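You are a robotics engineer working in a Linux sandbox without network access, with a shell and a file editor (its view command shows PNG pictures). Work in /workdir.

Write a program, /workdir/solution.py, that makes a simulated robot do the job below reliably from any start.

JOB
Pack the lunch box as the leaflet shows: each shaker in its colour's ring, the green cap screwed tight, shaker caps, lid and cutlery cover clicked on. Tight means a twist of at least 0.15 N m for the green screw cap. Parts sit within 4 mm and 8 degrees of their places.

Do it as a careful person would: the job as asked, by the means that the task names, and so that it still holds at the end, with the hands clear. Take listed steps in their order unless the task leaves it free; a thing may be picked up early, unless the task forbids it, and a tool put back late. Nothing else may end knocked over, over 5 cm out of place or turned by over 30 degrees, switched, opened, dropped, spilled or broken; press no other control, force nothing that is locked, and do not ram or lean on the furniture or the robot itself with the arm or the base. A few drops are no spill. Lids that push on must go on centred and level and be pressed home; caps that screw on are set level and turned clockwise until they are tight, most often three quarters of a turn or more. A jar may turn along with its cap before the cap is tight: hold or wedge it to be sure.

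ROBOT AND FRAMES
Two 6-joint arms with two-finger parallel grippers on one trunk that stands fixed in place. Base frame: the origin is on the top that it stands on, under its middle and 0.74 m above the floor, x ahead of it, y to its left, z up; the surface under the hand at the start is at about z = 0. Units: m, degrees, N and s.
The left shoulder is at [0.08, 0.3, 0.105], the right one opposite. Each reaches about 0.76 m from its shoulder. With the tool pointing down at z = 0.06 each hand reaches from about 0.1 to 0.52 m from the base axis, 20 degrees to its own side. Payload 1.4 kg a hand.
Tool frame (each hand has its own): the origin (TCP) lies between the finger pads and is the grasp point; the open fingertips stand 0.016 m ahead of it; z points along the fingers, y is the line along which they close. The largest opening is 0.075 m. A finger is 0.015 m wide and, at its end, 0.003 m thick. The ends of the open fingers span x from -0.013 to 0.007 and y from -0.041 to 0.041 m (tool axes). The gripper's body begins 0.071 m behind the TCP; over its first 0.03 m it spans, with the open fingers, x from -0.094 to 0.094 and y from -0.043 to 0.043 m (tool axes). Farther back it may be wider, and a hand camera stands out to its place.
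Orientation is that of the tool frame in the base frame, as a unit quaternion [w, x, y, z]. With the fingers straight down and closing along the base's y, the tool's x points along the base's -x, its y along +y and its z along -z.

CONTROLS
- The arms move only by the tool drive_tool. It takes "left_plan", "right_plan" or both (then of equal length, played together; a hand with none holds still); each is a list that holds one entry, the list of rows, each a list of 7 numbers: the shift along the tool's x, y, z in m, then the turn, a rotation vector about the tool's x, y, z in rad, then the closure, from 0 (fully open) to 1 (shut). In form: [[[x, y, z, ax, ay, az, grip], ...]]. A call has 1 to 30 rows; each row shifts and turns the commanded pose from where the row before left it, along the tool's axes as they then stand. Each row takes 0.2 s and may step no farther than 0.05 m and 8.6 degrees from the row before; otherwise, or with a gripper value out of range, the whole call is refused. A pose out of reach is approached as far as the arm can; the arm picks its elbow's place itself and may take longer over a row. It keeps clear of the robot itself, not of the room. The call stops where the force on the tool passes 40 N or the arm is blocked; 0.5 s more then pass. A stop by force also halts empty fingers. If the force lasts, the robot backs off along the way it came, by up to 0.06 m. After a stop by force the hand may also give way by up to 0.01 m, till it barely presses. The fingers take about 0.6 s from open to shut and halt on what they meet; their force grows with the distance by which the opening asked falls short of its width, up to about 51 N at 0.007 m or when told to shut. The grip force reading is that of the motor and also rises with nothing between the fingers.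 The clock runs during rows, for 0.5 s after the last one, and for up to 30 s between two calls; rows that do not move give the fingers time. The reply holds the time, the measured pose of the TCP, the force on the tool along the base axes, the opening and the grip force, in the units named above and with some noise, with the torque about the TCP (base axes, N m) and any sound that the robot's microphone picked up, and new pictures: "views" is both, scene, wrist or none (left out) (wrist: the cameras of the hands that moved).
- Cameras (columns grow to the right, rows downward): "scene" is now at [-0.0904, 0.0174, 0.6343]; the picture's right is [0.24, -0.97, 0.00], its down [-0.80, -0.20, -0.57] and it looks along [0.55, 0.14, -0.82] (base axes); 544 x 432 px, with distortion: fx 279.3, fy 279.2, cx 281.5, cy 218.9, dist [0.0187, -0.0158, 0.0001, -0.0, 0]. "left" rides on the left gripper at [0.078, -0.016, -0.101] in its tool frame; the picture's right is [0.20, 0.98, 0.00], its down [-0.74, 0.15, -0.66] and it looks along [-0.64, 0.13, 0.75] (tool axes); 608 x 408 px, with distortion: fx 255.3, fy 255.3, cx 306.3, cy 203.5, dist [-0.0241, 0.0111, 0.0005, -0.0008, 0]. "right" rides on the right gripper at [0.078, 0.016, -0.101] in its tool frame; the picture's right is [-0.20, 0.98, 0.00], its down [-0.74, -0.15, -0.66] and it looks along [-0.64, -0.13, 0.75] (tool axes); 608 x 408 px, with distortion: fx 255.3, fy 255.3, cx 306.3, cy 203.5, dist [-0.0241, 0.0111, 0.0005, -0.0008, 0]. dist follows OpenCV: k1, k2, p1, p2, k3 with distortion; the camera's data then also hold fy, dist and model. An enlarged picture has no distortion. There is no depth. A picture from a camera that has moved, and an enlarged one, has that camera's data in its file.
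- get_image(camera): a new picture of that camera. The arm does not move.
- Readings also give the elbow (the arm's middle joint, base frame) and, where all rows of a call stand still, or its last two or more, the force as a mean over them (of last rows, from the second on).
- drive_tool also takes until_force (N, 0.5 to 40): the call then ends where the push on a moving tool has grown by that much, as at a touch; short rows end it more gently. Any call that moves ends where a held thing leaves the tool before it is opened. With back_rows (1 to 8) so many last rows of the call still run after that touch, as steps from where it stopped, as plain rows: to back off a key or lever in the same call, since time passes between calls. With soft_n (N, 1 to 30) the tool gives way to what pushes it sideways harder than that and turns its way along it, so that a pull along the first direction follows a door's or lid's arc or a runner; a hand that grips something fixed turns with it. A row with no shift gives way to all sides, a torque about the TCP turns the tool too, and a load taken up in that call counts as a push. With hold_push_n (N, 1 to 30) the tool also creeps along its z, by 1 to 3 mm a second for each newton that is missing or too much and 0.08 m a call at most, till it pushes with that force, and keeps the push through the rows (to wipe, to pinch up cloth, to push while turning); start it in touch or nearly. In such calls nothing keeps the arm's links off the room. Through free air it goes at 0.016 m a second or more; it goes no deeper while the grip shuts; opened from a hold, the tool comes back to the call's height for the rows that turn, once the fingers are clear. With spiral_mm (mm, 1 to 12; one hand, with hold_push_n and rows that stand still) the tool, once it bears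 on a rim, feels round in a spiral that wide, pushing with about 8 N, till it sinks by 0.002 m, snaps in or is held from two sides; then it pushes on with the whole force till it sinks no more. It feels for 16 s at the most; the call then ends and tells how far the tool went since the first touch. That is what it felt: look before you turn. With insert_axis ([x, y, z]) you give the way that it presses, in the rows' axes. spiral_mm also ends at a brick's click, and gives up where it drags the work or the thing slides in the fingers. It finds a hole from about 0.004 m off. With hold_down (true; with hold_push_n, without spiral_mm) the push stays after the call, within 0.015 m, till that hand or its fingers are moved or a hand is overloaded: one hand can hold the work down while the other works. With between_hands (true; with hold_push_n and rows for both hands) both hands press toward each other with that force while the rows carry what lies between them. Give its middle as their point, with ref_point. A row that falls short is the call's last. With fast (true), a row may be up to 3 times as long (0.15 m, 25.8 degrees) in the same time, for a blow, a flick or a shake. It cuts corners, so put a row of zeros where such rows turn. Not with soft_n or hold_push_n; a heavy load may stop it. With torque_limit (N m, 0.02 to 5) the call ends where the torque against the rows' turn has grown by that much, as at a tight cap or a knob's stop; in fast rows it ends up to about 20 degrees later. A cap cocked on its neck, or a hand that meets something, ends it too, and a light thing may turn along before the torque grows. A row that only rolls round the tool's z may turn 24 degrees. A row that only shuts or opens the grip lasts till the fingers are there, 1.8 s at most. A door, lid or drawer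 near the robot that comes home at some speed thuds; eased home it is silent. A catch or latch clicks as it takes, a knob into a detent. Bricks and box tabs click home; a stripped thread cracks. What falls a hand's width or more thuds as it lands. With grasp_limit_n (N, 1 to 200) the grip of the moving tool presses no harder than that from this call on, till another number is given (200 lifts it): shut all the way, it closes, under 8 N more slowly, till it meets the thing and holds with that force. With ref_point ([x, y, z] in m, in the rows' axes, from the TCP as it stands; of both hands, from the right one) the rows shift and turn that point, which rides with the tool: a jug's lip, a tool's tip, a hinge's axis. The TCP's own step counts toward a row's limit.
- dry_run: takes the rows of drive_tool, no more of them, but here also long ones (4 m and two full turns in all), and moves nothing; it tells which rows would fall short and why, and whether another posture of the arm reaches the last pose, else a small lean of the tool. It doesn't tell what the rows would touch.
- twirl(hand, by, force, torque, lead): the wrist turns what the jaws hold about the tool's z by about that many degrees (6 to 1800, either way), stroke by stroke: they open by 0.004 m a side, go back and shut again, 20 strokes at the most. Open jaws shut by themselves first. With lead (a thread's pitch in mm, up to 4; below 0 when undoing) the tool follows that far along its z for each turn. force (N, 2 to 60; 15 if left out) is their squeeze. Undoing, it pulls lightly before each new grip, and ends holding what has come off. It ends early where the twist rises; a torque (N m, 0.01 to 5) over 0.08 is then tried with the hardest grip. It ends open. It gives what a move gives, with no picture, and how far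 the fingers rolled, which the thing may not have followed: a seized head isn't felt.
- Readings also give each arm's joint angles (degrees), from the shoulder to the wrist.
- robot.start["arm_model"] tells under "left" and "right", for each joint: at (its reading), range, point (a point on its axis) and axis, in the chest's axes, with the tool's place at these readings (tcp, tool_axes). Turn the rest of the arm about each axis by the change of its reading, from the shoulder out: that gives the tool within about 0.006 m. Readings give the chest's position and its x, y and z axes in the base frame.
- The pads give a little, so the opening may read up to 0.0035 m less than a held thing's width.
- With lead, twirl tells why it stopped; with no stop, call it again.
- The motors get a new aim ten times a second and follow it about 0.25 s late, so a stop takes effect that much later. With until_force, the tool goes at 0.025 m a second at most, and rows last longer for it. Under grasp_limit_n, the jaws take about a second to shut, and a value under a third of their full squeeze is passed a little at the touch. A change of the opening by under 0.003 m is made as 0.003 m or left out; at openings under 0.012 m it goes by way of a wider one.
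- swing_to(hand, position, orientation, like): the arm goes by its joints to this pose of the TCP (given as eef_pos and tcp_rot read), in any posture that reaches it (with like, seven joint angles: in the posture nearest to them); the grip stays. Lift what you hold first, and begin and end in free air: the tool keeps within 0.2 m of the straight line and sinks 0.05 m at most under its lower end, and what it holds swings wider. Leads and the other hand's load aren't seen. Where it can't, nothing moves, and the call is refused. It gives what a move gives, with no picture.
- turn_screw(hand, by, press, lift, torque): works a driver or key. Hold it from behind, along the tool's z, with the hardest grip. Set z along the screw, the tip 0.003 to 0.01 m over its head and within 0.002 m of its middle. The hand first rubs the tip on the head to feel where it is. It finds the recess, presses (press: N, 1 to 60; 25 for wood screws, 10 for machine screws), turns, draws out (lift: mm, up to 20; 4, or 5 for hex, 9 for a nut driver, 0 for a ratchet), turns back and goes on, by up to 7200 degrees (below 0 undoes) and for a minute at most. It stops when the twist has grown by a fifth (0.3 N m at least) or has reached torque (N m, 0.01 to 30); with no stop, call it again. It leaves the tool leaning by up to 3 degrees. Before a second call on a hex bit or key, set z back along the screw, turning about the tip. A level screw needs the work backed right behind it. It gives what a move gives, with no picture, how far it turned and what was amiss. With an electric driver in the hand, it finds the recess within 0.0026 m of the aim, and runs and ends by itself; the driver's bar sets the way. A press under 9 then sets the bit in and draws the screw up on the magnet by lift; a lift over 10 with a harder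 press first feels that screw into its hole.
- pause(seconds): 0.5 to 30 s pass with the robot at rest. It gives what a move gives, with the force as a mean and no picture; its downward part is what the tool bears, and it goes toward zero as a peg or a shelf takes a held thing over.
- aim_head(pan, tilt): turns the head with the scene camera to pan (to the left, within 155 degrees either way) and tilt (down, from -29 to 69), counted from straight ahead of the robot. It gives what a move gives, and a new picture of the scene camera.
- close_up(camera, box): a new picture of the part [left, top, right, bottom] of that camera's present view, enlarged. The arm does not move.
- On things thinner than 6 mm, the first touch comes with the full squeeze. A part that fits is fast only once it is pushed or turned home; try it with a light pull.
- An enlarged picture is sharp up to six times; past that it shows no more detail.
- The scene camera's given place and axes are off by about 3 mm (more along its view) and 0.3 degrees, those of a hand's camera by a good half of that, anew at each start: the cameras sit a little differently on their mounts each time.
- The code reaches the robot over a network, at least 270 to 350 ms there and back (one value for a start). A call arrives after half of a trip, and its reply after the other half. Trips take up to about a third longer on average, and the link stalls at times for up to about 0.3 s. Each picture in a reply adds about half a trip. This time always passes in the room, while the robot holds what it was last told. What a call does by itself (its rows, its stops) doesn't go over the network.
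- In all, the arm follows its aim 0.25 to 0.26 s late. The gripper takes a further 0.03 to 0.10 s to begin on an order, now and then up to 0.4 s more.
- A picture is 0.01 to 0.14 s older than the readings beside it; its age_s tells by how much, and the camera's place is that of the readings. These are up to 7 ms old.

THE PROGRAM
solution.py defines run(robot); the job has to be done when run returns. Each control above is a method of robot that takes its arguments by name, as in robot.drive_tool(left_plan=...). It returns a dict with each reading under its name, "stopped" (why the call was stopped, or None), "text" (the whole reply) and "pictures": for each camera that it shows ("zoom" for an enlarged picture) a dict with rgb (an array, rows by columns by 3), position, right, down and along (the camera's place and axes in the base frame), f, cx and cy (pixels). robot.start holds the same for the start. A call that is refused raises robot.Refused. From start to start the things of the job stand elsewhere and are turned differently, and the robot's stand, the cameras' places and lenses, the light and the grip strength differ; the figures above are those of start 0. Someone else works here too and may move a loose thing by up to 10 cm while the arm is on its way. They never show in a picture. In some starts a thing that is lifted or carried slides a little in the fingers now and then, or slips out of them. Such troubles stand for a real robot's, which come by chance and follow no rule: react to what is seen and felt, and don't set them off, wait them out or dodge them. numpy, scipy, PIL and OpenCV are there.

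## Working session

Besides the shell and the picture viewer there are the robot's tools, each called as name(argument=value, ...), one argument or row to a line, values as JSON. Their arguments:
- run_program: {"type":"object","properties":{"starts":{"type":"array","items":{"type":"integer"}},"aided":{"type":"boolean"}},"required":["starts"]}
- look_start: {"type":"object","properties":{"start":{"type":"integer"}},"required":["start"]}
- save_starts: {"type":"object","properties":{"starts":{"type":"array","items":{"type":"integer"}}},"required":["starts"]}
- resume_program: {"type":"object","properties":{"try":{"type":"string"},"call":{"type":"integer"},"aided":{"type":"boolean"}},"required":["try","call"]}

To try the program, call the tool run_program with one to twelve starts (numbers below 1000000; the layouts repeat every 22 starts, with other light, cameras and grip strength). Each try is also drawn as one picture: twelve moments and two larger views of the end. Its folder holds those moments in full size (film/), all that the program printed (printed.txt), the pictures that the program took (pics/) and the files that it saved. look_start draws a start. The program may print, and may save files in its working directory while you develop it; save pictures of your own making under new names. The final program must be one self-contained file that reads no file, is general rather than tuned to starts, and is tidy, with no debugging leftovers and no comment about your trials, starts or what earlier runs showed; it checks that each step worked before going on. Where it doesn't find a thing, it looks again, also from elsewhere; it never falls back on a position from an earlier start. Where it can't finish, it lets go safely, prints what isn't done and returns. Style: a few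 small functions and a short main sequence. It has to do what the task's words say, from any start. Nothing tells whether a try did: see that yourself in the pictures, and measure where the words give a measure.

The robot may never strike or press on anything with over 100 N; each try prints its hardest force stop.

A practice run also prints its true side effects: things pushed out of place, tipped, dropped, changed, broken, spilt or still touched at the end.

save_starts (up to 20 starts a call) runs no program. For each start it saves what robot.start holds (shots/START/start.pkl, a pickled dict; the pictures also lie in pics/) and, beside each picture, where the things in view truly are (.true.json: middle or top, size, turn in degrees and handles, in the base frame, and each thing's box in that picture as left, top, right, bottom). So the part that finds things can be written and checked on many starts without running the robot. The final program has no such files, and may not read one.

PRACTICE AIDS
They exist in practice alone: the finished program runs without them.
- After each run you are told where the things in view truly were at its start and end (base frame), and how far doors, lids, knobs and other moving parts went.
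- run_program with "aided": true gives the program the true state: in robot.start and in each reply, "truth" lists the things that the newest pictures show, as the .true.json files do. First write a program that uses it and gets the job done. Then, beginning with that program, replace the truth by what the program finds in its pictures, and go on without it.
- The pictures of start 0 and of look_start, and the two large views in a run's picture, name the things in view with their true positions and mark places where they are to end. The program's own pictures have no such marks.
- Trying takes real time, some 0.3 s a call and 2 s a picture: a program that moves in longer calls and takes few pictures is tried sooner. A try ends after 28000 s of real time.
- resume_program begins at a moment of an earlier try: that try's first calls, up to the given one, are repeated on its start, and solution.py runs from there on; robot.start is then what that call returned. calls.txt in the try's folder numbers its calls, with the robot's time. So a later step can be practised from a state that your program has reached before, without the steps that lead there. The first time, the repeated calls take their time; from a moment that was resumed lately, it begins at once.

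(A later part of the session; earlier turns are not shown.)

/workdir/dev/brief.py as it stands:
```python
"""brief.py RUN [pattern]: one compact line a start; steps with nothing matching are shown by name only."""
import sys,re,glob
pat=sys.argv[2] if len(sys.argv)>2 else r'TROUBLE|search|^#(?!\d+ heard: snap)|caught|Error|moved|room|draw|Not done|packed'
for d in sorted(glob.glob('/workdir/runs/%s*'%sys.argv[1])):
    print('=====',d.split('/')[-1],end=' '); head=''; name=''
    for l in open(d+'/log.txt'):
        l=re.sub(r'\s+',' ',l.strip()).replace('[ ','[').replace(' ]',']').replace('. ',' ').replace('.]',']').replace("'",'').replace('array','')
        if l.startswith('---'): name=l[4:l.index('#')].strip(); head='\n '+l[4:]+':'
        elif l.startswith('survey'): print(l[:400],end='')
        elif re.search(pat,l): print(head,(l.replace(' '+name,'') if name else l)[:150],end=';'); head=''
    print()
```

```bash
cd /workdir; python3 dev/brief.py 024 | head -300; wc -l src/*
```

```text
===== 024_start23 survey (([6 , -5.9]), {white cap: ([-5., -2., -0., 0]), spoon: ([4., 0., -0., 0]), fork: ([4., 2., -4., -1])})
 white cap # 401: #427 STOP stopped in row 2 (right hand): the arm was blocked; the commanded pose is now the measured one; caught [-0.6 -0.5 1.4 -0.4 -0.5 -0.4]; #447 STOP stopped in row 2 (right hand): the arm was blocked; the commanded pose is now the measured one; caught [-0.1 -0.6 0.4 -0.5 -0.5 -0.3]; #465 STOP stopped in row 2 (right hand): the arm was blocked; the commanded pose is now the measured one; caught [4.3 -0.9 -2.4 -1 -1.1 -0.7]; #482 STOP stopped in row 2 (right hand): the arm was blocked; the commanded pose is now the measured one; caught [4.3 -0.5 2 -1 -2 -0.3]; #503 STOP stopped in row 2 (right hand): the arm was blocked; the commanded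 pose is now the measured one; caught [0.6 -0.1 3.1 -0.7 -1.1 -0.4]; #522 STOP stopped in row 2 (right hand): the arm was blocked; the commanded pose is now the measured one; caught [0.5 0.7 4.1 -0.1 -1.3 -0.8]; TROUBLE the does not go into its place;
 cover # 751: The lunch box is packed.;
===== 024_start24 survey (([4.5, -2.7]), {tomato 3: ([-0., -0., -5., 0])})
 long divider # 79: room [-48 -0 0 -0 -0 90] [105 0] left 0;
 cover # 585: #624 STOP stopped in row 10 (left hand): the held thing left the tool; the commanded pose is now the measured one; TROUBLE the left arm was stopped: stopped in row 10 (left hand): the held thing left the tool; the commanded pose is now the measured one;
 cover # 625: The lunch box is packed.;
===== 024_start28 survey (([2.4 , -2.85]), {lid: ([3., 5., 0., -0])})
 long divider # 82: room [0 -24 -0 0 -0 -20] [40 0] left 0; TROUBLE the cannot be lined up with the box;
 long divider # 163: search 0.06 207 [-49.4 -26.6 0 0 -0 -1.6]; TROUBLE the is not where it was;
 long divider # 175: TROUBLE the fingers missed the;
 long divider # 207: TROUBLE the is not where it was;
 long divider # 210: search 0.59 394 [-30.8 10.7 -0 -0 0 -0.2]; TROUBLE the fingers missed the;
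 long divider # 244: TROUBLE the fingers missed the;
 long divider # 252: search 0.46 411 [80.8 -32.8 -2.3 5.5 -0.3 -5.3]; search 0.58 418 [7.9 -4.1 0.1 -0.1 -0.4 0.3]; TROUBLE the is not where it was; Not done:, short divider, frittata 1, frittata 2, ice pack, tomato 1, tomato 2, tomato 3, pepper shaker, salt shaker, pot, black cap, white cap, green;
===== 024_start32 survey (([-2.2, -7.4]), {lid: ([4., 4., -0., -1]), cover: ([6., 2., -0., -1])})
 frittata 2 # 177: moved 0.13 [28.2 -8.4 1.2 0 0 -3.7];
 cover # 581: The lunch box is packed.;
===== 024_start33 survey (([0.7, 4.2]), {cover: ([-5., 4., -0., 0])})
 tomato 2 # 242: #251 STOP stopped in row 2 (right hand): the held thing left the tool; the commanded pose is now the measured one; TROUBLE the right arm was stopped: stopped in row 2 (right hand): the held thing left the tool; the commanded pose is now the measured one;
 tomato 2 # 252: TROUBLE the right hand cannot get there with the;
 tomato 2 # 259: moved 0.16 [-9.8 9.6 15.6 -0 -0 0]; TROUBLE the right hand cannot get there with the;
 tomato 2 # 271: draw 17.124386480848884 [3 62 26 64 90 -2] [632 -270 55] [-110 -6]; moved 0.02 [21.2 14.5 18.8 0 -0 -0]; search 0.24 19 [4.3 -2.7 3.8 -0 0 0]; TROUBLE the is not where it was;
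 tomato 2 # 285: TROUBLE the is not where it was;
 tomato 2 # 310: TROUBLE the right hand cannot get there with the;
 tomato 2 # 335: draw 17.278371465772878 [5 36 73 43 90 -2] [559 -253 55] [-110 -10]; moved 0.2 [-12.2 -7.1 18.8 -0 0 -0]; moved 0.03 [78.5 6.1 10 0 0 0]; moved tomato 3 0.27 [-9.3 -0 0.5 -0 0 -0]; TROUBLE the fingers missed the; Not done:, tomato 3, pepper shaker, salt shaker, pot, black cap, white cap, green cap, lid, spoon, fork, cover;
===== 024_start48 survey (([0.2, -2.3]), {cover: ([-0., 6., -1., 0]), frittata 1: ([-69., -227., -0., -25]), tomato 1: ([5., -1., -3., 0]), tomato 2: ([-96., 58., -7., 0]), salt shaker: ([0., -6., 0., 0]), spoon: ([0., 6., -2., 0]), fork: ([-1., 5., -1., 0])})
 short divider # 109: caught [-2.8 1.7 8.8 1.2 0.4 -0];
 pepper shaker # 347: search box 0.63 413 [1.2 0.3 -0 0.4 0.2 -0.1];
 lid # 557: #573 STOP stopped in row 5 (left hand): the held thing left the tool; the commanded pose is now the measured one; TROUBLE the left arm was stopped: stopped in row 5 (left hand): the held thing left the tool; the commanded pose is now the measured one;
 lid # 574: caught [-0.4 -1.9 9.8 0.7 -0.8 0.1]; caught [0.7 -0.8 9.9 0.7 -1 0.4]; caught [0.9 -1.1 10.9 0.8 -0.9 0.4];
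 cover # 737: The lunch box is packed.;
===== 024_start57 survey (([3.1, -0.2]), {ice pack: ([-8., -6., -0., 0])})
 long divider # 80: room [-60 -36 -2 -0 0 50] [70 0] left 0; TROUBLE the cannot be lined up with the box;
 long divider # 162: TROUBLE the cannot be lined up with the box;
 long divider # 238: TROUBLE the cannot be lined up with the box;
 long divider # 311: TROUBLE the cannot be lined up with the box;
 long divider # 387: TROUBLE the is not where it was;
 long divider # 401: TROUBLE there is no way to bring the to its place;
 long divider # 422: TROUBLE there is no way to bring the to its place; Not done:, short divider, frittata 1, frittata 2, ice pack, tomato 1, tomato 2, tomato 3, pepper shaker, salt shaker, pot, black cap, white cap, green;
   66 src/a_geometry.py
  117 src/b_solids.py
  107 src/c_parts.py
  199 src/d_fit.py
   99 src/e_kin.py
   72 src/f_search.py
  186 src/g_arm.py
  122 src/h_scene.py
  106 src/i_route.py
  104 src/j_calibrate.py
   92 src/k_plan.py
  470 src/l_moves.py
  115 src/m_job.py
 1855 total
```

```bash
cd /workdir; cat src/l_moves.py
```

```text
# ---------------------------------------------------------------- keeping track of things

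def refit(scene, part, view, loose, span, pivot=None):
    return Fit([view], part.kind.solids, part.pose, loose, span, scene.bodies(part), pivot, 1500 if part.kind.radius > 70 else 500)


def freedom(part, sideways):
    """How far a part that lies by itself may be from where it is thought to be."""
    height = 10 if part.adrift else 2.5 if part.kind.soft else 1.2
    tilt = 0 if not part.kind.period else 4 if part.adrift or part.kind is FRITTATA else 0.3
    return sideways, sideways, height, tilt, tilt, 3 if part.kind.period else 0


def locate(scene, part, view):
    """Finds a part in a picture, where it was or else round about, and first what it rides on. Gives how far it was off."""
    expected, root, last = part.pose, part.root, part.root.pose
    fit = refit(scene, root, view, freedom(root, 2 * root.doubt), 2 + 2 * root.doubt)
    if fit.score < 0.65 and (at := pick_out(scene, root, [view], root.pose[:2, 3], 140)) is not None:
        print('  search', root.name, round(fit.score, 2), fit.count, twist(inv(root.pose) @ at).round(1))
        root.put(at)
        fit = max(fit, refit(scene, root, view, freedom(root, 3), 4), key=lambda each: each.score)
    if fit.score < (0.48 if apart(fit.pose, last) < 8 else 0.62):
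        print('  lost', root.name, round(fit.score, 2), fit.count)
        root.put(last)
        root.lose()
        raise Trouble(f'the {root.name} is not where it was')
    root.put(fit.pose)
    root.doubt = 1.5
    print('  locate', root.name, round(fit.score, 2), fit.count, twist(inv(expected) @ part.pose).round(1))
    if part is not root:
        part.put(refit(scene, part, view, (0.5, 0.5, 0.3, 0, 0, 0), 2).pose, part.carrier)
    return norm((part.pose - expected)[:3, 3])


def keep_up(scene, view):
    """Follows the loose things in a picture that someone has moved."""
    for part in scene.loose():
        if part.known and not part.kind.thin and in_sight(view, part, 300):
            fit = refit(scene, part, view, freedom(part, 2 * part.doubt), 2 + 2 * part.doubt)
            if fit.score < 0.35 and fit.count > 25 and (at := pick_out(scene, part, [view], part.pose[:2, 3], 120)) is not None:
                print('  moved', part.name, round(fit.score, 2), twist(inv(part.pose) @ at).round(1))
                part.put(at)
                part.doubt = 3


def check_hold(scene, part):
    """Finds how a part lies in the fingers."""
    arm, kind = part.carrier, part.kind
    view = arm.look(part.hem if kind.radius < 70 else None)
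    tilts = (1, 2, 1) if kind.height > 20 or kind.period else (0, 0, 0)
    loose = (2.5, 0.8, 0, 0, 0, 0) if kind is TOMATO else (2.5, 0.8, 2.5, *tilts)
    fit = refit(scene, part, view, loose, 5, arm.pose)
    if fit.score < 0.7:
        wide = refit(scene, part, view, np.multiply(loose, (3, 1, 3, 1, 4, 1)), 12, arm.pose)
        fit = wide if wide.score > max(fit.score + 0.2, 0.65) else fit
    scene.robot.keep(view, part, fit)
    print('  in hand', part.name, round(fit.score, 2), fit.count, twist(inv(arm.pose) @ fit.pose @ inv(part.offset)).round(1))
    part.put(fit.pose, arm)


def sight_along(scene, part):
    """Finds the line of a held divider. Gives whether that is as it was; it seems to shift when the divider slides."""
    arm, before = part.carrier, part.pose
    shown = carried(arm.pose, [(45, 0, 0), (8, 0, 0), (68, 0, 0), (8, 0, 35)])
    view = arm.look(shown)
    fit = refit(scene, part, view, (0, 1, 0, 0.3, 0, 0.5), 4, arm.pose)
    aside = (carried(inv(before), shown[0]) - carried(inv(fit.pose), shown[0]))[1]
    scene.robot.keep(view, part, fit)
    print('  along', part.name, round(fit.score, 2), fit.count, round(aside, 2), twist(inv(before) @ fit.pose).round(1))
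    part.put(fit.pose, arm)
    return fit.score > 0.6 and abs(aside) < 0.45


def blur(scene, arm, part, tool):
    """How loosely a picture taken with the tool at this pose would pin a part down."""
    view, held = copy(arm.frame), held_by(scene, arm)
    view.pose = tool @ arm.mount
    view.screens = hand_bodies(tool, arm.opening) + ([(held.kind.solids, tool @ held.offset)] if held else [])
    outline = Outline(view, part.kind.solids[:1], part.pose, most=150)
    if outline.coloured.sum() < 15:
        return np.inf
    slope = outline.misses(part.pose)[1][outline.coloured]
    doubt = np.diag(inv(slope.T @ slope * min(20 / len(slope), 0.5) + np.diag([0.1, 0.1, 1, 5, 5, 1])))
    return np.sqrt(doubt[0] + doubt[1] + doubt[5] * np.radians(part.kind.radius) ** 2 * bool(part.kind.period))


def look_at(scene, arm, part, above, onward=SINK):
    """A picture of a part from a pose over it, or from the best pose near by if that one shows it badly."""
    best, middle = (blur(scene, arm, part, above) if ease(arm, above, arm.gape) > 0 else np.inf, above), level(above)
    print('  blur', part.name, round(best[0], 2))
    if best[0] > (1 if part.kind.thin else 1.7):
        attitudes = [inv(middle) @ above] + [turn(x=180)] * (not held_by(scene, arm))
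        tools = [middle @ turn(z=spin) @ shift(*aside) @ attitude for attitude in attitudes for spin in (0, 40, -40, 80, -80)
                 for aside in product((0, -50, 60, 150), (0, 70, -70, 150, -150), (15, 70))]
        gaps = room(scene, tools, *outfit(scene, arm), held_by(scene, arm))
        options = [(blur(scene, arm, part, tool) + norm(twist(inv(above) @ tool)) / 500, tool)
                   for tool, gap in zip(tools, gaps) if gap > 10 and ease(arm, tool, arm.gape) > 3]
        best = min([best, *options], key=lambda option: option[0])
        print('  side view', round(best[0], 2), twist(inv(middle) @ best[1] @ inv(above) @ middle).round())
    travel(scene, arm, best[1], onward=onward)
    view = arm.look()
    keep_up(scene, view)
    return view


def seek(scene, parts):
    """Finds those of some parts that are missing: from the head, with the arms in two postures, then from the hands."""
    def missing():
        return [part for part in parts if not part.known]

    for posture in (PARKED, TUCKED):
        if missing():
            for arm in scene.arms:
                stow(scene, arm, posture)
            survey(scene, missing())
    for arm in scene.arms:
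        for tool in viewpoints(scene, arm, [part for part in scene.parts.values() if part.known], 10) if missing() else ():
            if missing():
                travel(scene, arm, tool)
                view = arm.look()
                for part in missing():
                    if (at := pick_out(scene, part, [view], view.eye[:2], 400)) is not None:
                        part.put(at)
    if missing():
        raise Trouble('not found: ' + ', '.join(part.name for part in missing()))


# ---------------------------------------------------------------- picking up and putting down

def poise(scene, part, at, hold):
    """The tool's pose for a hold on a part at a pose, and the pose clear above that."""
    cost, tool = stance(scene, part, at, hold)
    if cost > 130:
        raise Trouble(f'the {hold.arm.hand} hand cannot get there with the {part.name}')
    return tool, shift(z=headroom(scene, part, at)) @ tool


def widest(scene, part, hold, tool):
    """The opening that leaves the fingers most play between a part and what is round it."""
    def play(opening):
        gap = room(scene, [tool, shift(z=12) @ tool], *hand_points(hold.arm.hand, opening), part).min()
        return min(gap + 1, (opening - hold.width) / 2) + 0.03 * opening

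    return max(np.minimum(hold.gape + np.arange(0, 13, 2), WIDEST), key=play)


def approach(scene, part, hold):
    """Brings the open hand over a part, following it if it has been moved. Gives the tool's pose for the grip."""
    arm, off = hold.arm, np.inf
    for _ in range(6):
        tool, above = poise(scene, part, level(part.pose), hold)
        if off > 15:
            arm.closure = 1 - min(hold.gape + 25, WIDEST) / WIDEST
            off = locate(scene, part, look_at(scene, arm, part, above))
            continue
        arm.closure = 1 - widest(scene, part, hold, tool) / WIDEST
        travel(scene, arm, above, 1.5)
        if part.kind.thin or blur(scene, arm, part, arm.pose) > 3:
            return tool
        before = level(part.pose)
        off = locate(scene, part, arm.look(part.hem if part.kind.radius < 70 else None))
        if off < 3:
            return level(part.pose) @ inv(before) @ tool
    raise Trouble(f'the {part.name} does not keep its place')


def clasp(part, hold):
    """Closes the fingers on a part, on a soft one only a little past its width. Gives whether they have it."""
    arm, kind = hold.arm, part.kind
    arm.grip(hold.width - 2.2 if kind.soft else 0, kind.force)
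    return arm.grasping and arm.opening > max(hold.width - 4.5, 1.2)


def attach(scene, part, hold, tool):
    """Counts a part as held, by fingers that were to close at the pose `tool`."""
    miss = inv(hold.arm.pose) @ tool
    part.carrier, part.offset, part.hold, part.adrift = hold.arm, shift(miss[0, 3], 0, miss[2, 3]) @ inv(hold.grasp), hold, False
    if part.kind.thin:
        sight_along(scene, part)


def take(scene, part, hold):
    """Takes hold of a part where it lies."""
    arm = hold.arm
    part.failures.append((arm.hand, hold.tilt))
    tool = approach(scene, part, hold)
    arm.settle(tool)
    caught = clasp(part, hold)
    print('  grasp', part.name, twist(inv(tool) @ arm.pose).round(1), 'opening', round(arm.opening, 1), hold.width, arm.robot.last[arm.hand + '_grasp_force'])
    if not caught or arm.opening > hold.width + (6 if part.kind is FRITTATA else 2.5) + abs(hold.sway) / 2:
        arm.grip(hold.gape + 10)
        arm.slide(shift(z=headroom(scene, part, part.pose)) @ tool)
        raise Trouble(f'the fingers missed the {part.name}')
    part.failures.pop()
    part.origin = level(part.pose)
    attach(scene, part, hold, tool)


def fetch(scene, part, hold):
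    """Picks a part up and lifts it clear."""
    take(scene, part, hold)
    hold.arm.slide(shift(z=headroom(scene, part, part.pose)) @ hold.arm.tool(hold.arm.goal))


def let_go(scene, part, carrier=None):
    """Opens the fingers a little and draws them up."""
    arm = part.carrier
    arm.relax()
    part.put(part.pose, carrier)
    arm.grip(part.hold.gape, part.kind.force)
    arm.slide(shift(z=headroom(scene, part, part.pose)) @ arm.tool(arm.goal))


def set_down(scene, part, spot):
    """Puts a held part down."""
    arm = part.carrier
    tool, above = poise(scene, part, spot, part.hold)
    travel(scene, arm, above, 0.8 if part.kind.thin else np.inf)
    if not part.hold.sway and not part.kind.thin:
        check_hold(scene, part)
    tool = tool @ inv(part.hold.grasp) @ inv(part.offset)
    arm.settle(tool)
    let_go(scene, part)
    part.put(level(part.pose, spot[2, 3]))
    part.doubt = 3


def regrip(scene, part):
    """Stands a divider that has slid in the fingers on the table, which sets it level, and takes it anew."""
    arm, hold = part.carrier, part.hold
    spots = sorted(free_spots(scene, part), key=lambda spot: stretch(arm, spot[:3, 3], 250, 370) + 0.1 * apart(spot, part.pose))
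    if not spots:
        raise Trouble(f'there is no room to take the {part.name} anew')
    tool, above = poise(scene, part, min(spots[:40], key=lambda spot: stance(scene, part, spot, hold)[0]), hold)
    print('  regrip', twist(tool @ inv(hold.grasp)).round())
    arm.slide(shift(z=35) @ arm.tool(arm.goal))
    travel(scene, arm, shift(z=85) @ tool)
    arm.slide(shift(z=-3) @ tool, 4)
    arm.relax()
    arm.grip(13)
    arm.settle(tool)
    clasp(part, hold)
    attach(scene, part, hold, tool)
    arm.slide(above)


def free_hands(scene):
    """After trouble: puts back what a hand still holds, and gives up as lost what it doesn't hold any more."""
    for arm in scene.arms:
        if part := held_by(scene, arm):
            if clasp(part, part.hold):
                set_down(scene, part, part.origin)
            else:
                part.lose(0)
                arm.grip(WIDEST)


def draw_near(scene, part):
    """Draws a part that no hand can take toward the nearer arm, with the shut fingertips pressing on a corner of its top."""
    arm = min(scene.arms, key=lambda each: norm(part.pose[:3, 3] - foot(each.hand)))
    top, options = part.kind.solids[0].points.max(0), []
    for corner in carried(part.pose, [np.maximum(top - (14, 12, 0), 0) * (i, j, 1) for i in (-1, 1) for j in (-1, 1)]):
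        outward = heading(corner - foot(arm.hand))
        for tilt, roll, veer in product((25, 35, 45, 52, 58), (0, 90, -90), (0, 25, -25)):
            tool = pose(corner, (0, 0, outward)) @ turn(y=-tilt) @ DOWN @ pose((0, 0, -16), (0, 0, roll))
            pull = turn(z=outward + veer) @ shift(x=-110) @ turn(z=-outward - veer)
            tools = [shift(z=35) @ tool, shift(z=-4) @ tool, pull @ tool]
            if min(ease(arm, each, 0) for each in tools) > 2:
                gap = min(room(scene, tools, *hand_points(arm.hand, 0), part).min(),
                          room(scene, [pull @ part.pose @ shift(z=12)], part.kind.hem * (1, 1, 0), np.full(len(part.kind.hem), 8), part)[0])
                options.append((tilt / 10 + abs(veer) / 20 + max(8 - gap, 0), tools[0], pull))
    if not options or part.kind.thin:
        raise Trouble(f'no hand can get at the {part.name}')
    _, above, pull = min(options, key=lambda option: option[0])
    before = level(part.pose)
    print('draw', _, arm.solve(above).round(), above[:3, 3].round(), pull[:2, 3].round())
    if locate(scene, part, look_at(scene, arm, part, above)) < 15:
        above = level(part.pose) @ inv(before) @ above
        arm.grip(0, 50)
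        travel(scene, arm, above, 3)
        arm.slide(shift(z=-35) @ above, 4)
        arm.press(6)
        arm.slide(pull @ arm.tool(arm.goal), 6)
        arm.relax()
        arm.slide(shift(z=40) @ arm.tool(arm.goal))
        part.put(pull @ part.pose)
        part.failures.clear()
        locate(scene, part, look_at(scene, arm, part, arm.tool(arm.goal)))


def shove_plan(scene, cost):
    """A hold on the box and a pose to slide it to by that hold, where it costs clearly less than now; or None."""
    box = scene['box']
    inside = [part for part in scene.parts.values() if part.root is box]
    start, takes = level(box.pose, 0), rated(scene, box, level(box.pose, 0), holds(scene, box))
    moves = np.array(list(product(range(-108, 109, 12), range(-108, 109, 12), range(-100, 101, 10))))
    moves = moves[norm(moves[:, :2], axis=1) < 115]
    costs = cost(np.array([start @ pose((x, y, 0), (0, 0, angle)) for x, y, angle in moves])) + 0.1 * norm(moves, axis=1)
    rim = np.concatenate([np.c_[BOX.solids[0].rim(80)[0], np.full(80, z)] for z in (5, 16)])
    least = min(room(scene, [start], rim, np.zeros(len(rim)), *inside)[0], 8) - 1
    for x, y, angle in moves[np.argsort(costs)[:(costs < 0.7 * cost(start[None])[0]).sum()]]:
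        way = np.array([start @ pose((share * x, share * y, 0), (0, 0, share * angle)) for share in np.linspace(1, 0, 9)])
        if all(room(scene, part, rim, np.zeros(len(rim)), *inside).min() > gap for part, gap in ((way[:1], 12), (way, least))):
            for _, hold in takes[:8]:
                tools = way @ hold.grasp
                if min(ease(hold.arm, tool, hold.gape) for tool in [shift(z=35) @ tools[0], *tools]) > 2 and \
                        room(scene, tools, *hand_points(hold.arm.hand, hold.gape), *inside).min() > 5:
                    return hold, way[0]


def make_room(scene, places):
    """Slides the box by its wall, if places in it lie too near an arm's foot or too far from both."""
    box = scene['box']

    def awkward(poses):
        points = places @ poses[:, :3, :3].transpose(0, 2, 1) + poses[:, None, :3, 3]
        return np.min([stretch(arm, points, 190, 400) for arm in scene.arms], 0).max(1)

    if awkward(box.pose[None])[0] > 28 and (found := shove_plan(scene, awkward)):
        (hold, end), start = found, box.pose
        print('room', twist(inv(start) @ end).round(), awkward(np.array([start, end])).round(), hold.arm.hand, hold.tilt)
        take(scene, box, hold)
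        try:
            if apart(box.pose, start) < 10:
                way = twist(inv(level(box.pose)) @ level(end, box.pose[2, 3] + 0.5))
                hold.arm.follow([hold.arm.solve(level(box.pose) @ pose(share * way[:3], share * way[3:]) @ inv(box.offset))
                                 for share in np.linspace(0, 1, 40)[1:]])
        finally:
            let_go(scene, box)
        box.put(level(box.pose, 0))
        box.doubt = 3


# ---------------------------------------------------------------- fitting parts

def slant(part, target):
    """The direction in which a part goes in at first."""
    return target[:3, :3] @ (5.5 * part.kind.thin, 0, -10)


def aim_at(scene, part, step):
    """Carries a part over its place and measures both. Gives the part's target, turned as suits the hand."""
    arm, base = part.carrier, scene[step.base]
    for _ in range(4):
        tool, above = poise(scene, part, base.pose @ step.offset, part.hold)
        offset = inv(base.pose) @ tool @ inv(part.hold.grasp)
        view = look_at(scene, arm, base.root, above, slant(part, base.pose @ offset))
        if not part.kind.thin:
            check_hold(scene, part)
        if locate(scene, base, view) < 15:
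            if not part.kind.thin or sight_along(scene, part):
                return base.pose @ offset
            regrip(scene, part)
    raise Trouble(f'the {part.name} cannot be lined up with the {base.name}')


def way_in(kind):
    """The poses, from its target, that a part goes through. A divider dips one end in and draws the box along by it,
    which leaves room for the other end."""
    if not kind.thin:
        return [shift(z=6)]
    dip = np.degrees(6 / kind.radius)
    return [pose((x, 0, z), (0, share * dip, 0)) for x, z, share in ((-5, 48.4, 1), (7.6, 25.4, 1), (6, 16, 0.3), (2, 6, 0))]


def rest(part, target):
    return part.pose[2, 3] - target[2, 3] < 5.5


def seat(part, target):
    part.carrier.press(5)
    return rest(part, target)


def click(part, target):
    """Presses a part home, harder and harder, till it snaps."""
    arm = part.carrier
    for force in (5, 12, 18, 24, 30, 35, 41):
        if arm.snapped or force > 5 and part.pose[2, 3] - target[2, 3] > 7:
            break
        try:
            arm.press(force)
        except Trouble:
            break
        print('  press', force, twist(inv(target) @ part.pose).round(1))
    return arm.snapped


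def stroke(part, target, grasp, force):
    """Turns a held cap once under a push, and takes a new grip for the next turn. Gives the torque that it took."""
    arm, torque = part.carrier, 0
    with suppress(Trouble):
        arm.press(force)
        arm.slide(target @ turn(z=-STROKE) @ grasp, 4)
        torque = arm.torque
        print('  turn', force, arm.torque, round(twist(arm.pose @ inv(arm.tool(arm.goal)))[5], 2), twist(inv(target) @ part.pose).round(1), arm.robot.last[arm.hand + '_contact_force'])
    return torque


def screw(part, target):
    """Screws a cap on in short strokes, pressing so that its pot stays put, till the wrist feels that it is tight."""
    arm, torques = part.carrier, [0, 0]
    arm.press(5)
    if part.pose[2, 3] - target[2, 3] > 8:
        return False
    grasp = shift(z=1.5) @ inv(level(part.pose)) @ arm.pose
    for count in range(18):
        torques.append(stroke(part, target, grasp, 26 if torques[-1] > 0.12 or count > 11 else 14))
        if min(torques[-2:]) > 0.13 and torques[-1] > 0.28 or min(torques[-4:]) > 0.2:
            return True
        arm.relax()
        arm.grip(part.hold.width + 7)
        arm.slide(target @ turn(z=STROKE) @ grasp, 8)
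        arm.grip(0, part.kind.force)
    return False


def insert(scene, part, step):
    """Lowers a held part into its place and makes it fast. Tries a little beside it where it catches on a rim."""
    arm = part.carrier
    for nudge in ((0, 0), (0, 0), (2, 0), (-2, 0), (0, 2), (0, -2)):
        target = aim_at(scene, part, step) @ shift(*nudge)
        tools = [target @ offset @ inv(part.offset) for offset in (*way_in(part.kind), shift())]
        above = shift(z=max(target[2, 3] + headroom(scene, part, target) - (tools[0] @ part.offset)[2, 3], 0)) @ tools[0]
        travel(scene, arm, above, 0.8, slant(part, target))
        arm.snapped = False
        for tool in tools[:-1]:
            arm.slide(tool, 3)
            print('    at', twist(inv(target) @ part.pose).round(1))
        arm.settle(tools[-1])
        print('  down', twist(inv(target) @ part.pose).round(1))
        if step.finish(part, target):
            return
        print('  caught', twist(inv(target) @ part.pose).round(1))
        arm.relax()
        arm.slide(above)
        scene[step.base].root.doubt = 4
        if part.kind.thin:
            regrip(scene, part)
    part.failures.append((arm.hand, part.hold.tilt))
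    raise Trouble(f'the {part.name} does not go into its place')


def measure(scene, step, view):
    """Where a picture shows a part that has been put in, and whether that is off its place."""
    part, base = scene[step.part], scene[step.base]
    tilt = 0 if part.kind is TOMATO else 2
    fit = refit(scene, part, view, (2.5, 2.5, 1, tilt, tilt, 4 if part.kind.period else 0), 6)
    off = twist(inv(part.like(base.pose @ step.offset)) @ fit.pose)
    print('  verify', part.name, round(fit.score, 2), fit.count, off.round(1))
    if fit.count < 25:
        return part.pose, False
    return fit.pose, fit.score < 0.35 or norm(off[:3]) > 3.3 or norm(off[3:]) > 6.5


def verify(scene, step):
    """Looks at a part with the hand that put it in, and counts it as loose again if it isn't in its place."""
    part, base = scene[step.part], scene[step.base]
    view = look_at(scene, part.hold.arm, part, base.pose @ part.lookout)
    locate(scene, base, view)
    at, amiss = measure(scene, step, view)
    if amiss:
        at, amiss = measure(scene, step, part.hold.arm.look(part.hem))
    if amiss:
        scene.done.discard(part.name)
        part.put(at)
        part.adrift, part.doubt = True, 5
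        raise Trouble(f'the {part.name} does not sit right')
    if step.finish is rest:
        part.put(level(at), base)
```

```bash
cd /workdir; cat src/m_job.py src/g_arm.py
```

```text
# ---------------------------------------------------------------- the job

# What goes where, in the leaflet's order: the part, its base, its pose on the base, and how it is made fast.
Step = namedtuple('Step', 'part base offset finish')
STEPS = [
    Step('long divider', 'box', shift(z=FLOOR), seat),
    Step('short divider', 'box', pose((0, 0, FLOOR), (0, 0, 90)), seat),
    Step('frittata 1', 'box', shift(-81.5, -ROW, FLOOR), rest),
    Step('frittata 2', 'box', shift(-30.5, -ROW, FLOOR), rest),
    Step('ice pack', 'box', shift(-55.75, ROW, FLOOR), rest),
    *(Step(f'tomato {k + 1}', 'box', shift(x, -ROW, FLOOR), rest) for k, x in enumerate(SEATS_X)),
    Step('pepper shaker', 'box', shift(PEPPER_X, ROW, FLOOR), seat),
    Step('salt shaker', 'box', shift(SALT_X, ROW, FLOOR), seat),
    Step('pot', 'box', shift(POT_X, ROW, FLOOR), seat),
    Step('black cap', 'pepper shaker', shift(z=36), click),
    Step('white cap', 'salt shaker', shift(z=36), click),
    Step('green cap', 'pot', shift(z=34), screw),
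    Step('lid', 'box', shift(z=34), click),
    Step('spoon', 'lid', shift(0, 13.3, 25), rest),
    Step('fork', 'lid', shift(0, -13.3, 25), rest),
    Step('cover', 'lid', shift(z=32.5), click),
]


def get_ready(scene):
    """Finds the things, and measures the arms' errors on them."""
    for arm in scene.arms:
        stow(scene, arm, PARKED)
    survey(scene, scene.parts.values())
    scene.stake_out()
    scene['box'].period = 180
    for arm in scene.arms:
        calibrate(scene, arm)
    with suppress(Trouble):
        seek(scene, scene.loose())


def inspect(scene, base):
    """Looks from the head whether what lies loose in a base is still in its place, and closer where it seems not to be."""
    for arm in scene.arms:
        stow(scene, arm, PARKED)
    view, = head_view(scene, heading(base.pose[:, 3] - HEAD), lambda whole: [whole.crop(base.hem)])
    before, base.doubt = base.pose, 5
    moved = locate(scene, base, view) > 15
    doubtful = [step for step in STEPS if step.base == base.name and step.finish is rest and measure(scene, step, view)[1]]
    base.put(base.pose if moved else before)
    base.doubt = 7 if moved else 2
    for step in doubtful:
        verify(scene, step)


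def pack(scene, step):
    """Takes one part to its place, by way of the table if it needs another hold."""
    part, base = scene[step.part], scene[step.base]
    if part.kind in (LID, COVER):
        inspect(scene, base)
    elif base.kind is BOX:
        make_room(scene, np.array([each.offset[:3, 3] for each in STEPS if each.base == 'box' and each.part not in scene.done]))
    for _ in range(5):
        hold, spot = plan(scene, part, base.pose @ step.offset)
        if hold is None or part.kind is COVER and hold.tilt > 40 and part.failures:
            draw_near(scene, part)
            continue
        fetch(scene, part, hold)
        if spot is None:
            break
        set_down(scene, part, spot)
    else:
        raise Trouble(f'the {part.name} needs too many holds')
    insert(scene, part, step)
    let_go(scene, part, base)
    part.put(part.like(base.pose @ step.offset), base)
    scene.done.add(part.name)
    if part.kind is LID:
        part.put(base.pose @ step.offset)
        base.put(base.pose, part)
    elif step.finish in (rest, seat):
        part.lookout = inv(base.pose) @ hold.arm.tool(hold.arm.goal)
        verify(scene, step)


def work(scene):
    """Does the steps in their order, each again after trouble, till all are done or one has failed too often."""
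    troubles = []
    while (step := next((step for step in STEPS if step.part not in scene.done), None)) and troubles.count(step.part) < 7:
        print('---', step.part, '#', scene.robot.n)
        try:
            free_hands(scene)
            seek(scene, [scene[step.base].root, scene[step.part]])
            pack(scene, step)
            scene.robot.mark(scene, step)
        except Trouble as trouble:
            print('TROUBLE', trouble)
            troubles.append(step.part)


def finish(scene):
    """Empties the hands, takes them clear, and tells what is left."""
    for _ in range(3):
        try:
            free_hands(scene)
            for arm in scene.arms:
                stow(scene, arm)
            break
        except Trouble as trouble:
            print(trouble)
    left = [step.part for step in STEPS if step.part not in scene.done]
    print('Not done: ' + ', '.join(left) if left else 'The lunch box is packed.')


def run(robot):
    scene = Scene(robot)
    get_ready(scene)
    work(scene)
    finish(scene)
# ---------------------------------------------------------------- arms

LAG = np.array([0.45, 0.55, 0.7, 0.8, 0.8, 0.68])
STIFFNESS = np.radians([80, 80, 80, 10, 10, 10])
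ROW_UNITS = np.repeat([0.001, np.pi / 180], 3)
WIDEST, SINK = 75.0, (0, 0, -10)
# An arm's errors: shift of its foot, offsets of its joints, give of its big and small joints, pose of its tool.
USUAL_ERRORS = np.r_[np.zeros(9), 0.07, 0.5, np.zeros(6)]
ERROR_SPREAD = np.r_[8, 8, 8, 1, 1, 1, 2.5, 2.5, 2.5, 0.04, 0.2, 1.2, 1.2, 1.2, 0.2, 0.2, 0.2]


class Trouble(Exception):
    """A step did not work."""


def joint_errors(errors, joints):
    return errors[3:9] + np.repeat(errors[9:11], 3) * burden(joints)


def true_tool(hand, errors, joints):
    return pose(errors[:3]) @ tool_at(hand, joints + joint_errors(errors, joints)) @ pose(errors[11:14], errors[14:])


class Arm:
    """One arm. `joints` are as read, `goal` is where they were last sent, and `pose` is where the tool truly is."""

    def __init__(self, robot, hand):
        self.robot, self.hand = robot, hand
        self.errors, self.lag = USUAL_ERRORS.copy(), {way: LAG.copy() for way in (-1, 1)}
        self.aim, self.sent, self.sense, self.sag = None, None, np.zeros(6), np.zeros(6)
        self.closure, self.squeeze, self.push, self.snapped, self.refused = 0.0, 200, 0, False, []
        self.read(robot.start)
        self.goal = self.joints
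        self.frame = View(robot.start['pictures'][hand])
        self.mount = self.stated_mount = inv(tool_at(hand, self.joints)) @ self.frame.pose

    def read(self, reply):
        rotation = Rotation.from_quat(np.roll(reply[self.hand + '_tcp_rot'], -1)).as_rotvec(degrees=True)
        self.joints = joints_for(self.hand, pose(1000 * np.array(reply[self.hand + '_eef_pos']), rotation))
        self.opening, self.torque = 1000 * reply[self.hand + '_opening'], reply[self.hand + '_moment'][2]
        self.grasping = reply[self.hand + '_grasp_force'] > 1
        self.snapped |= 'snap' in reply.get('text', '')

    @property
    def pose(self):
        return self.tool(self.joints)

    @property
    def gape(self):
        """How wide the fingers are open, or are about to be."""
        return max(self.opening, (1 - self.closure) * WIDEST)

    def tool(self, joints):
        return true_tool(self.hand, self.errors, joints)

    def camera(self, joints, errors):
        return true_tool(self.hand, errors, joints) @ self.mount

    def solve(self, tool):
        """The joint readings at which the tool truly has this pose."""
        joints = joints_for(self.hand, pose(-self.errors[:3]) @ tool @ pose(-self.errors[11:14], -self.errors[14:]))
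        return joints - joint_errors(self.errors, joints - self.errors[3:9])

    def bodies(self):
        limbs = links(self.hand, self.joints + joint_errors(self.errors, self.joints))
        return hand_bodies(self.pose, self.opening) + [(solids, pose(self.errors[:3]) @ at) for solids, at in zip(LIMBS, limbs)]

    def regain(self):
        """Makes the commanded pose known again, as it isn't at first or after a stop."""
        self.sense, self.sag, self.push = np.zeros(6), np.zeros(6), 0
        for rise in (0, 8, 20):
            aim = np.clip(joints_for(self.hand, shift(z=rise) @ tool_at(self.hand, self.joints)), LOWEST, HIGHEST)
            tool = tool_at(self.hand, aim)
            tool[:3, 3] = tool[:3, 3].round(1)
            orientation = np.roll(Rotation.from_matrix(tool[:3, :3]).as_quat(), 1)
            try:
                self.read(self.robot.swing_to(hand=self.hand, position=list(tool[:3, 3] / 1000), orientation=list(orientation)))
            except self.robot.Refused:
                continue
            self.aim, self.goal, self.sent = aim, aim, tool
            return
        self.aim, self.goal, self.sent = self.joints, self.joints, tool_at(self.hand, self.joints)

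    def _rows(self, aim):
        """The fewest rows that take the command to these joint angles. The robot takes rows to four decimals."""
        aim = np.clip(aim, LOWEST - 1.5, HIGHEST + 1.5)
        for count in range(int(abs(aim - self.aim).max() / 12) + 1, 200):
            sent, rows = self.sent, []
            for joints in np.linspace(self.aim, aim, count + 1)[1:]:
                rows.append((twist(inv(sent) @ tool_at(self.hand, joints)) * ROW_UNITS).round(4))
                sent = sent @ pose(*np.split(rows[-1] / ROW_UNITS, 2))
            if (norm(np.reshape(rows / ROW_UNITS, (-1, 2, 3)), axis=2) < (45, 8.4)).all():
                break
        self.aim, self.sent = aim, sent
        return [[*row, self.closure] for row in rows]

    def command(self, aims):
        """Sends the command through these joint angles."""
        rows = [row for aim in aims for row in self._rows(aim)]
        for first in range(0, len(rows), 30):
            reply = self.robot.drive_tool(**{self.hand + '_plan': [rows[first:first + 30]]}, grasp_limit_n=self.squeeze)
            self.read(reply)
            if 'out of reach' in reply['text']:
                self.refused.append(self.joints)
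            if reply['stopped'] or 'out of reach' in reply['text']:
                self.regain()
                raise Trouble(f'the {self.hand} arm was stopped: {reply["stopped"] or "out of reach"}')

    def _lead(self, joints):
        """How far the command has to lead the soft joints for the tool to push straight down."""
        if not self.push:
            return 0
        heights = np.array([tool_at(self.hand, joints + step)[2, 3] for step in np.r_[np.zeros((1, 6)), 0.01 * np.eye(6)]])
        return -self.push * np.degrees(heights[1:] - heights[0]) / 10 / STIFFNESS

    def follow(self, path):
        """Takes the joints along a path. The command leads each joint by what its friction holds it back."""
        if self.aim is None:
            self.regain()
        aims = []
        for joints in path:
            moved = joints - self.goal
            self.sense, self.goal = np.where(abs(moved) > 0.03, np.sign(moved), self.sense), joints
            lag = np.where(self.sense > 0, self.lag[1], self.lag[-1]) + (0, 0.055 * abs(burden(joints)[1]), 0, 0, 0, 0)
            aims.append(joints + self.sense * lag + self.sag + self._lead(joints))
        self.command(aims)

    def land(self, tool, within, path, onward):
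        """Brings the tool to a pose, each joint the way that it will go on, and again while it is off. Learns friction."""
        joints, self.sag = self.solve(tool), np.zeros(6)
        sense = np.where(self.solve(shift(*onward) @ tool) - joints < -0.1, -1, 1)
        for _ in range(6):
            self.follow([*path, *(joints - sense * back for back in (1.5, 1.5, 0.9, 0.5, 0.2, 0))])
            slight = np.clip(joints - self.joints, -0.3, 0.3)
            for way, lag in self.lag.items():
                self.lag[way] = np.clip(lag + 0.3 * (sense == way) * way * slight, LAG - 0.35, LAG + 0.35)
            if norm((self.pose - tool)[:3, 3] * (1, 1, 0.3)) < within:
                break
            path, self.sag = (), self.sag + 0.7 * np.clip(joints - self.joints - slight, -1.5, 1.5)

    def line(self, start, end, step):
        """The joint angles along a straight line between two poses of the tool."""
        way = twist(inv(start) @ end)
        shares = np.linspace(0, 1, int(max(norm(way[:3]), 1.5 * norm(way[3:])) / step) + 2)[1:]
        return [self.solve(start @ pose(share * way[:3], share * way[3:])) for share in shares]

    def slide(self, tool, step=8):
        self.follow(self.line(self.tool(self.goal), tool, step))

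    def settle(self, tool):
        """Lowers the tool onto a pose, making up for the height that it is off by."""
        self.slide(shift(z=5) @ tool)
        for most in (7, 2, 2):
            short = min(self.pose[2, 3] - tool[2, 3] - 0.4, most)
            if short > 0.4:
                self.slide(shift(z=-short) @ self.tool(self.goal), 1.5)

    def press(self, force):
        self.push = force
        self.follow([self.goal] * 2)

    def relax(self):
        """Takes all load off what the tool touches."""
        self.sense, self.sag, self.push, self.goal = np.zeros(6), np.zeros(6), 0, self.joints
        self.follow([self.goal] * 2)

    def grip(self, opening, force=200):
        self.closure, self.squeeze = float(np.clip(1 - opening / WIDEST, 0, 1)), force
        self.command([self.aim] * 2)

    def look(self, points=None):
        """A picture from the hand's camera: all of it, or enlarged to show some points."""
        if points is None:
            view = View(self.robot.get_image(camera=self.hand)['pictures'][self.hand])
        else:
            self.frame.pose = self.camera(self.joints, self.errors)
            view = View(self.robot.close_up(camera=self.hand, box=self.frame.crop(points))['pictures']['zoom'])
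        view.joints = joints_for(self.hand, view.pose @ inv(self.stated_mount))
        view.opening = self.opening
        return self.place(view)

    def place(self, view):
        """Gives a view of this arm its true pose, and the hand as a screen."""
        view.pose = self.camera(view.joints, self.errors)
        view.screens = hand_bodies(self.tool(view.joints), view.opening)
        return view
```

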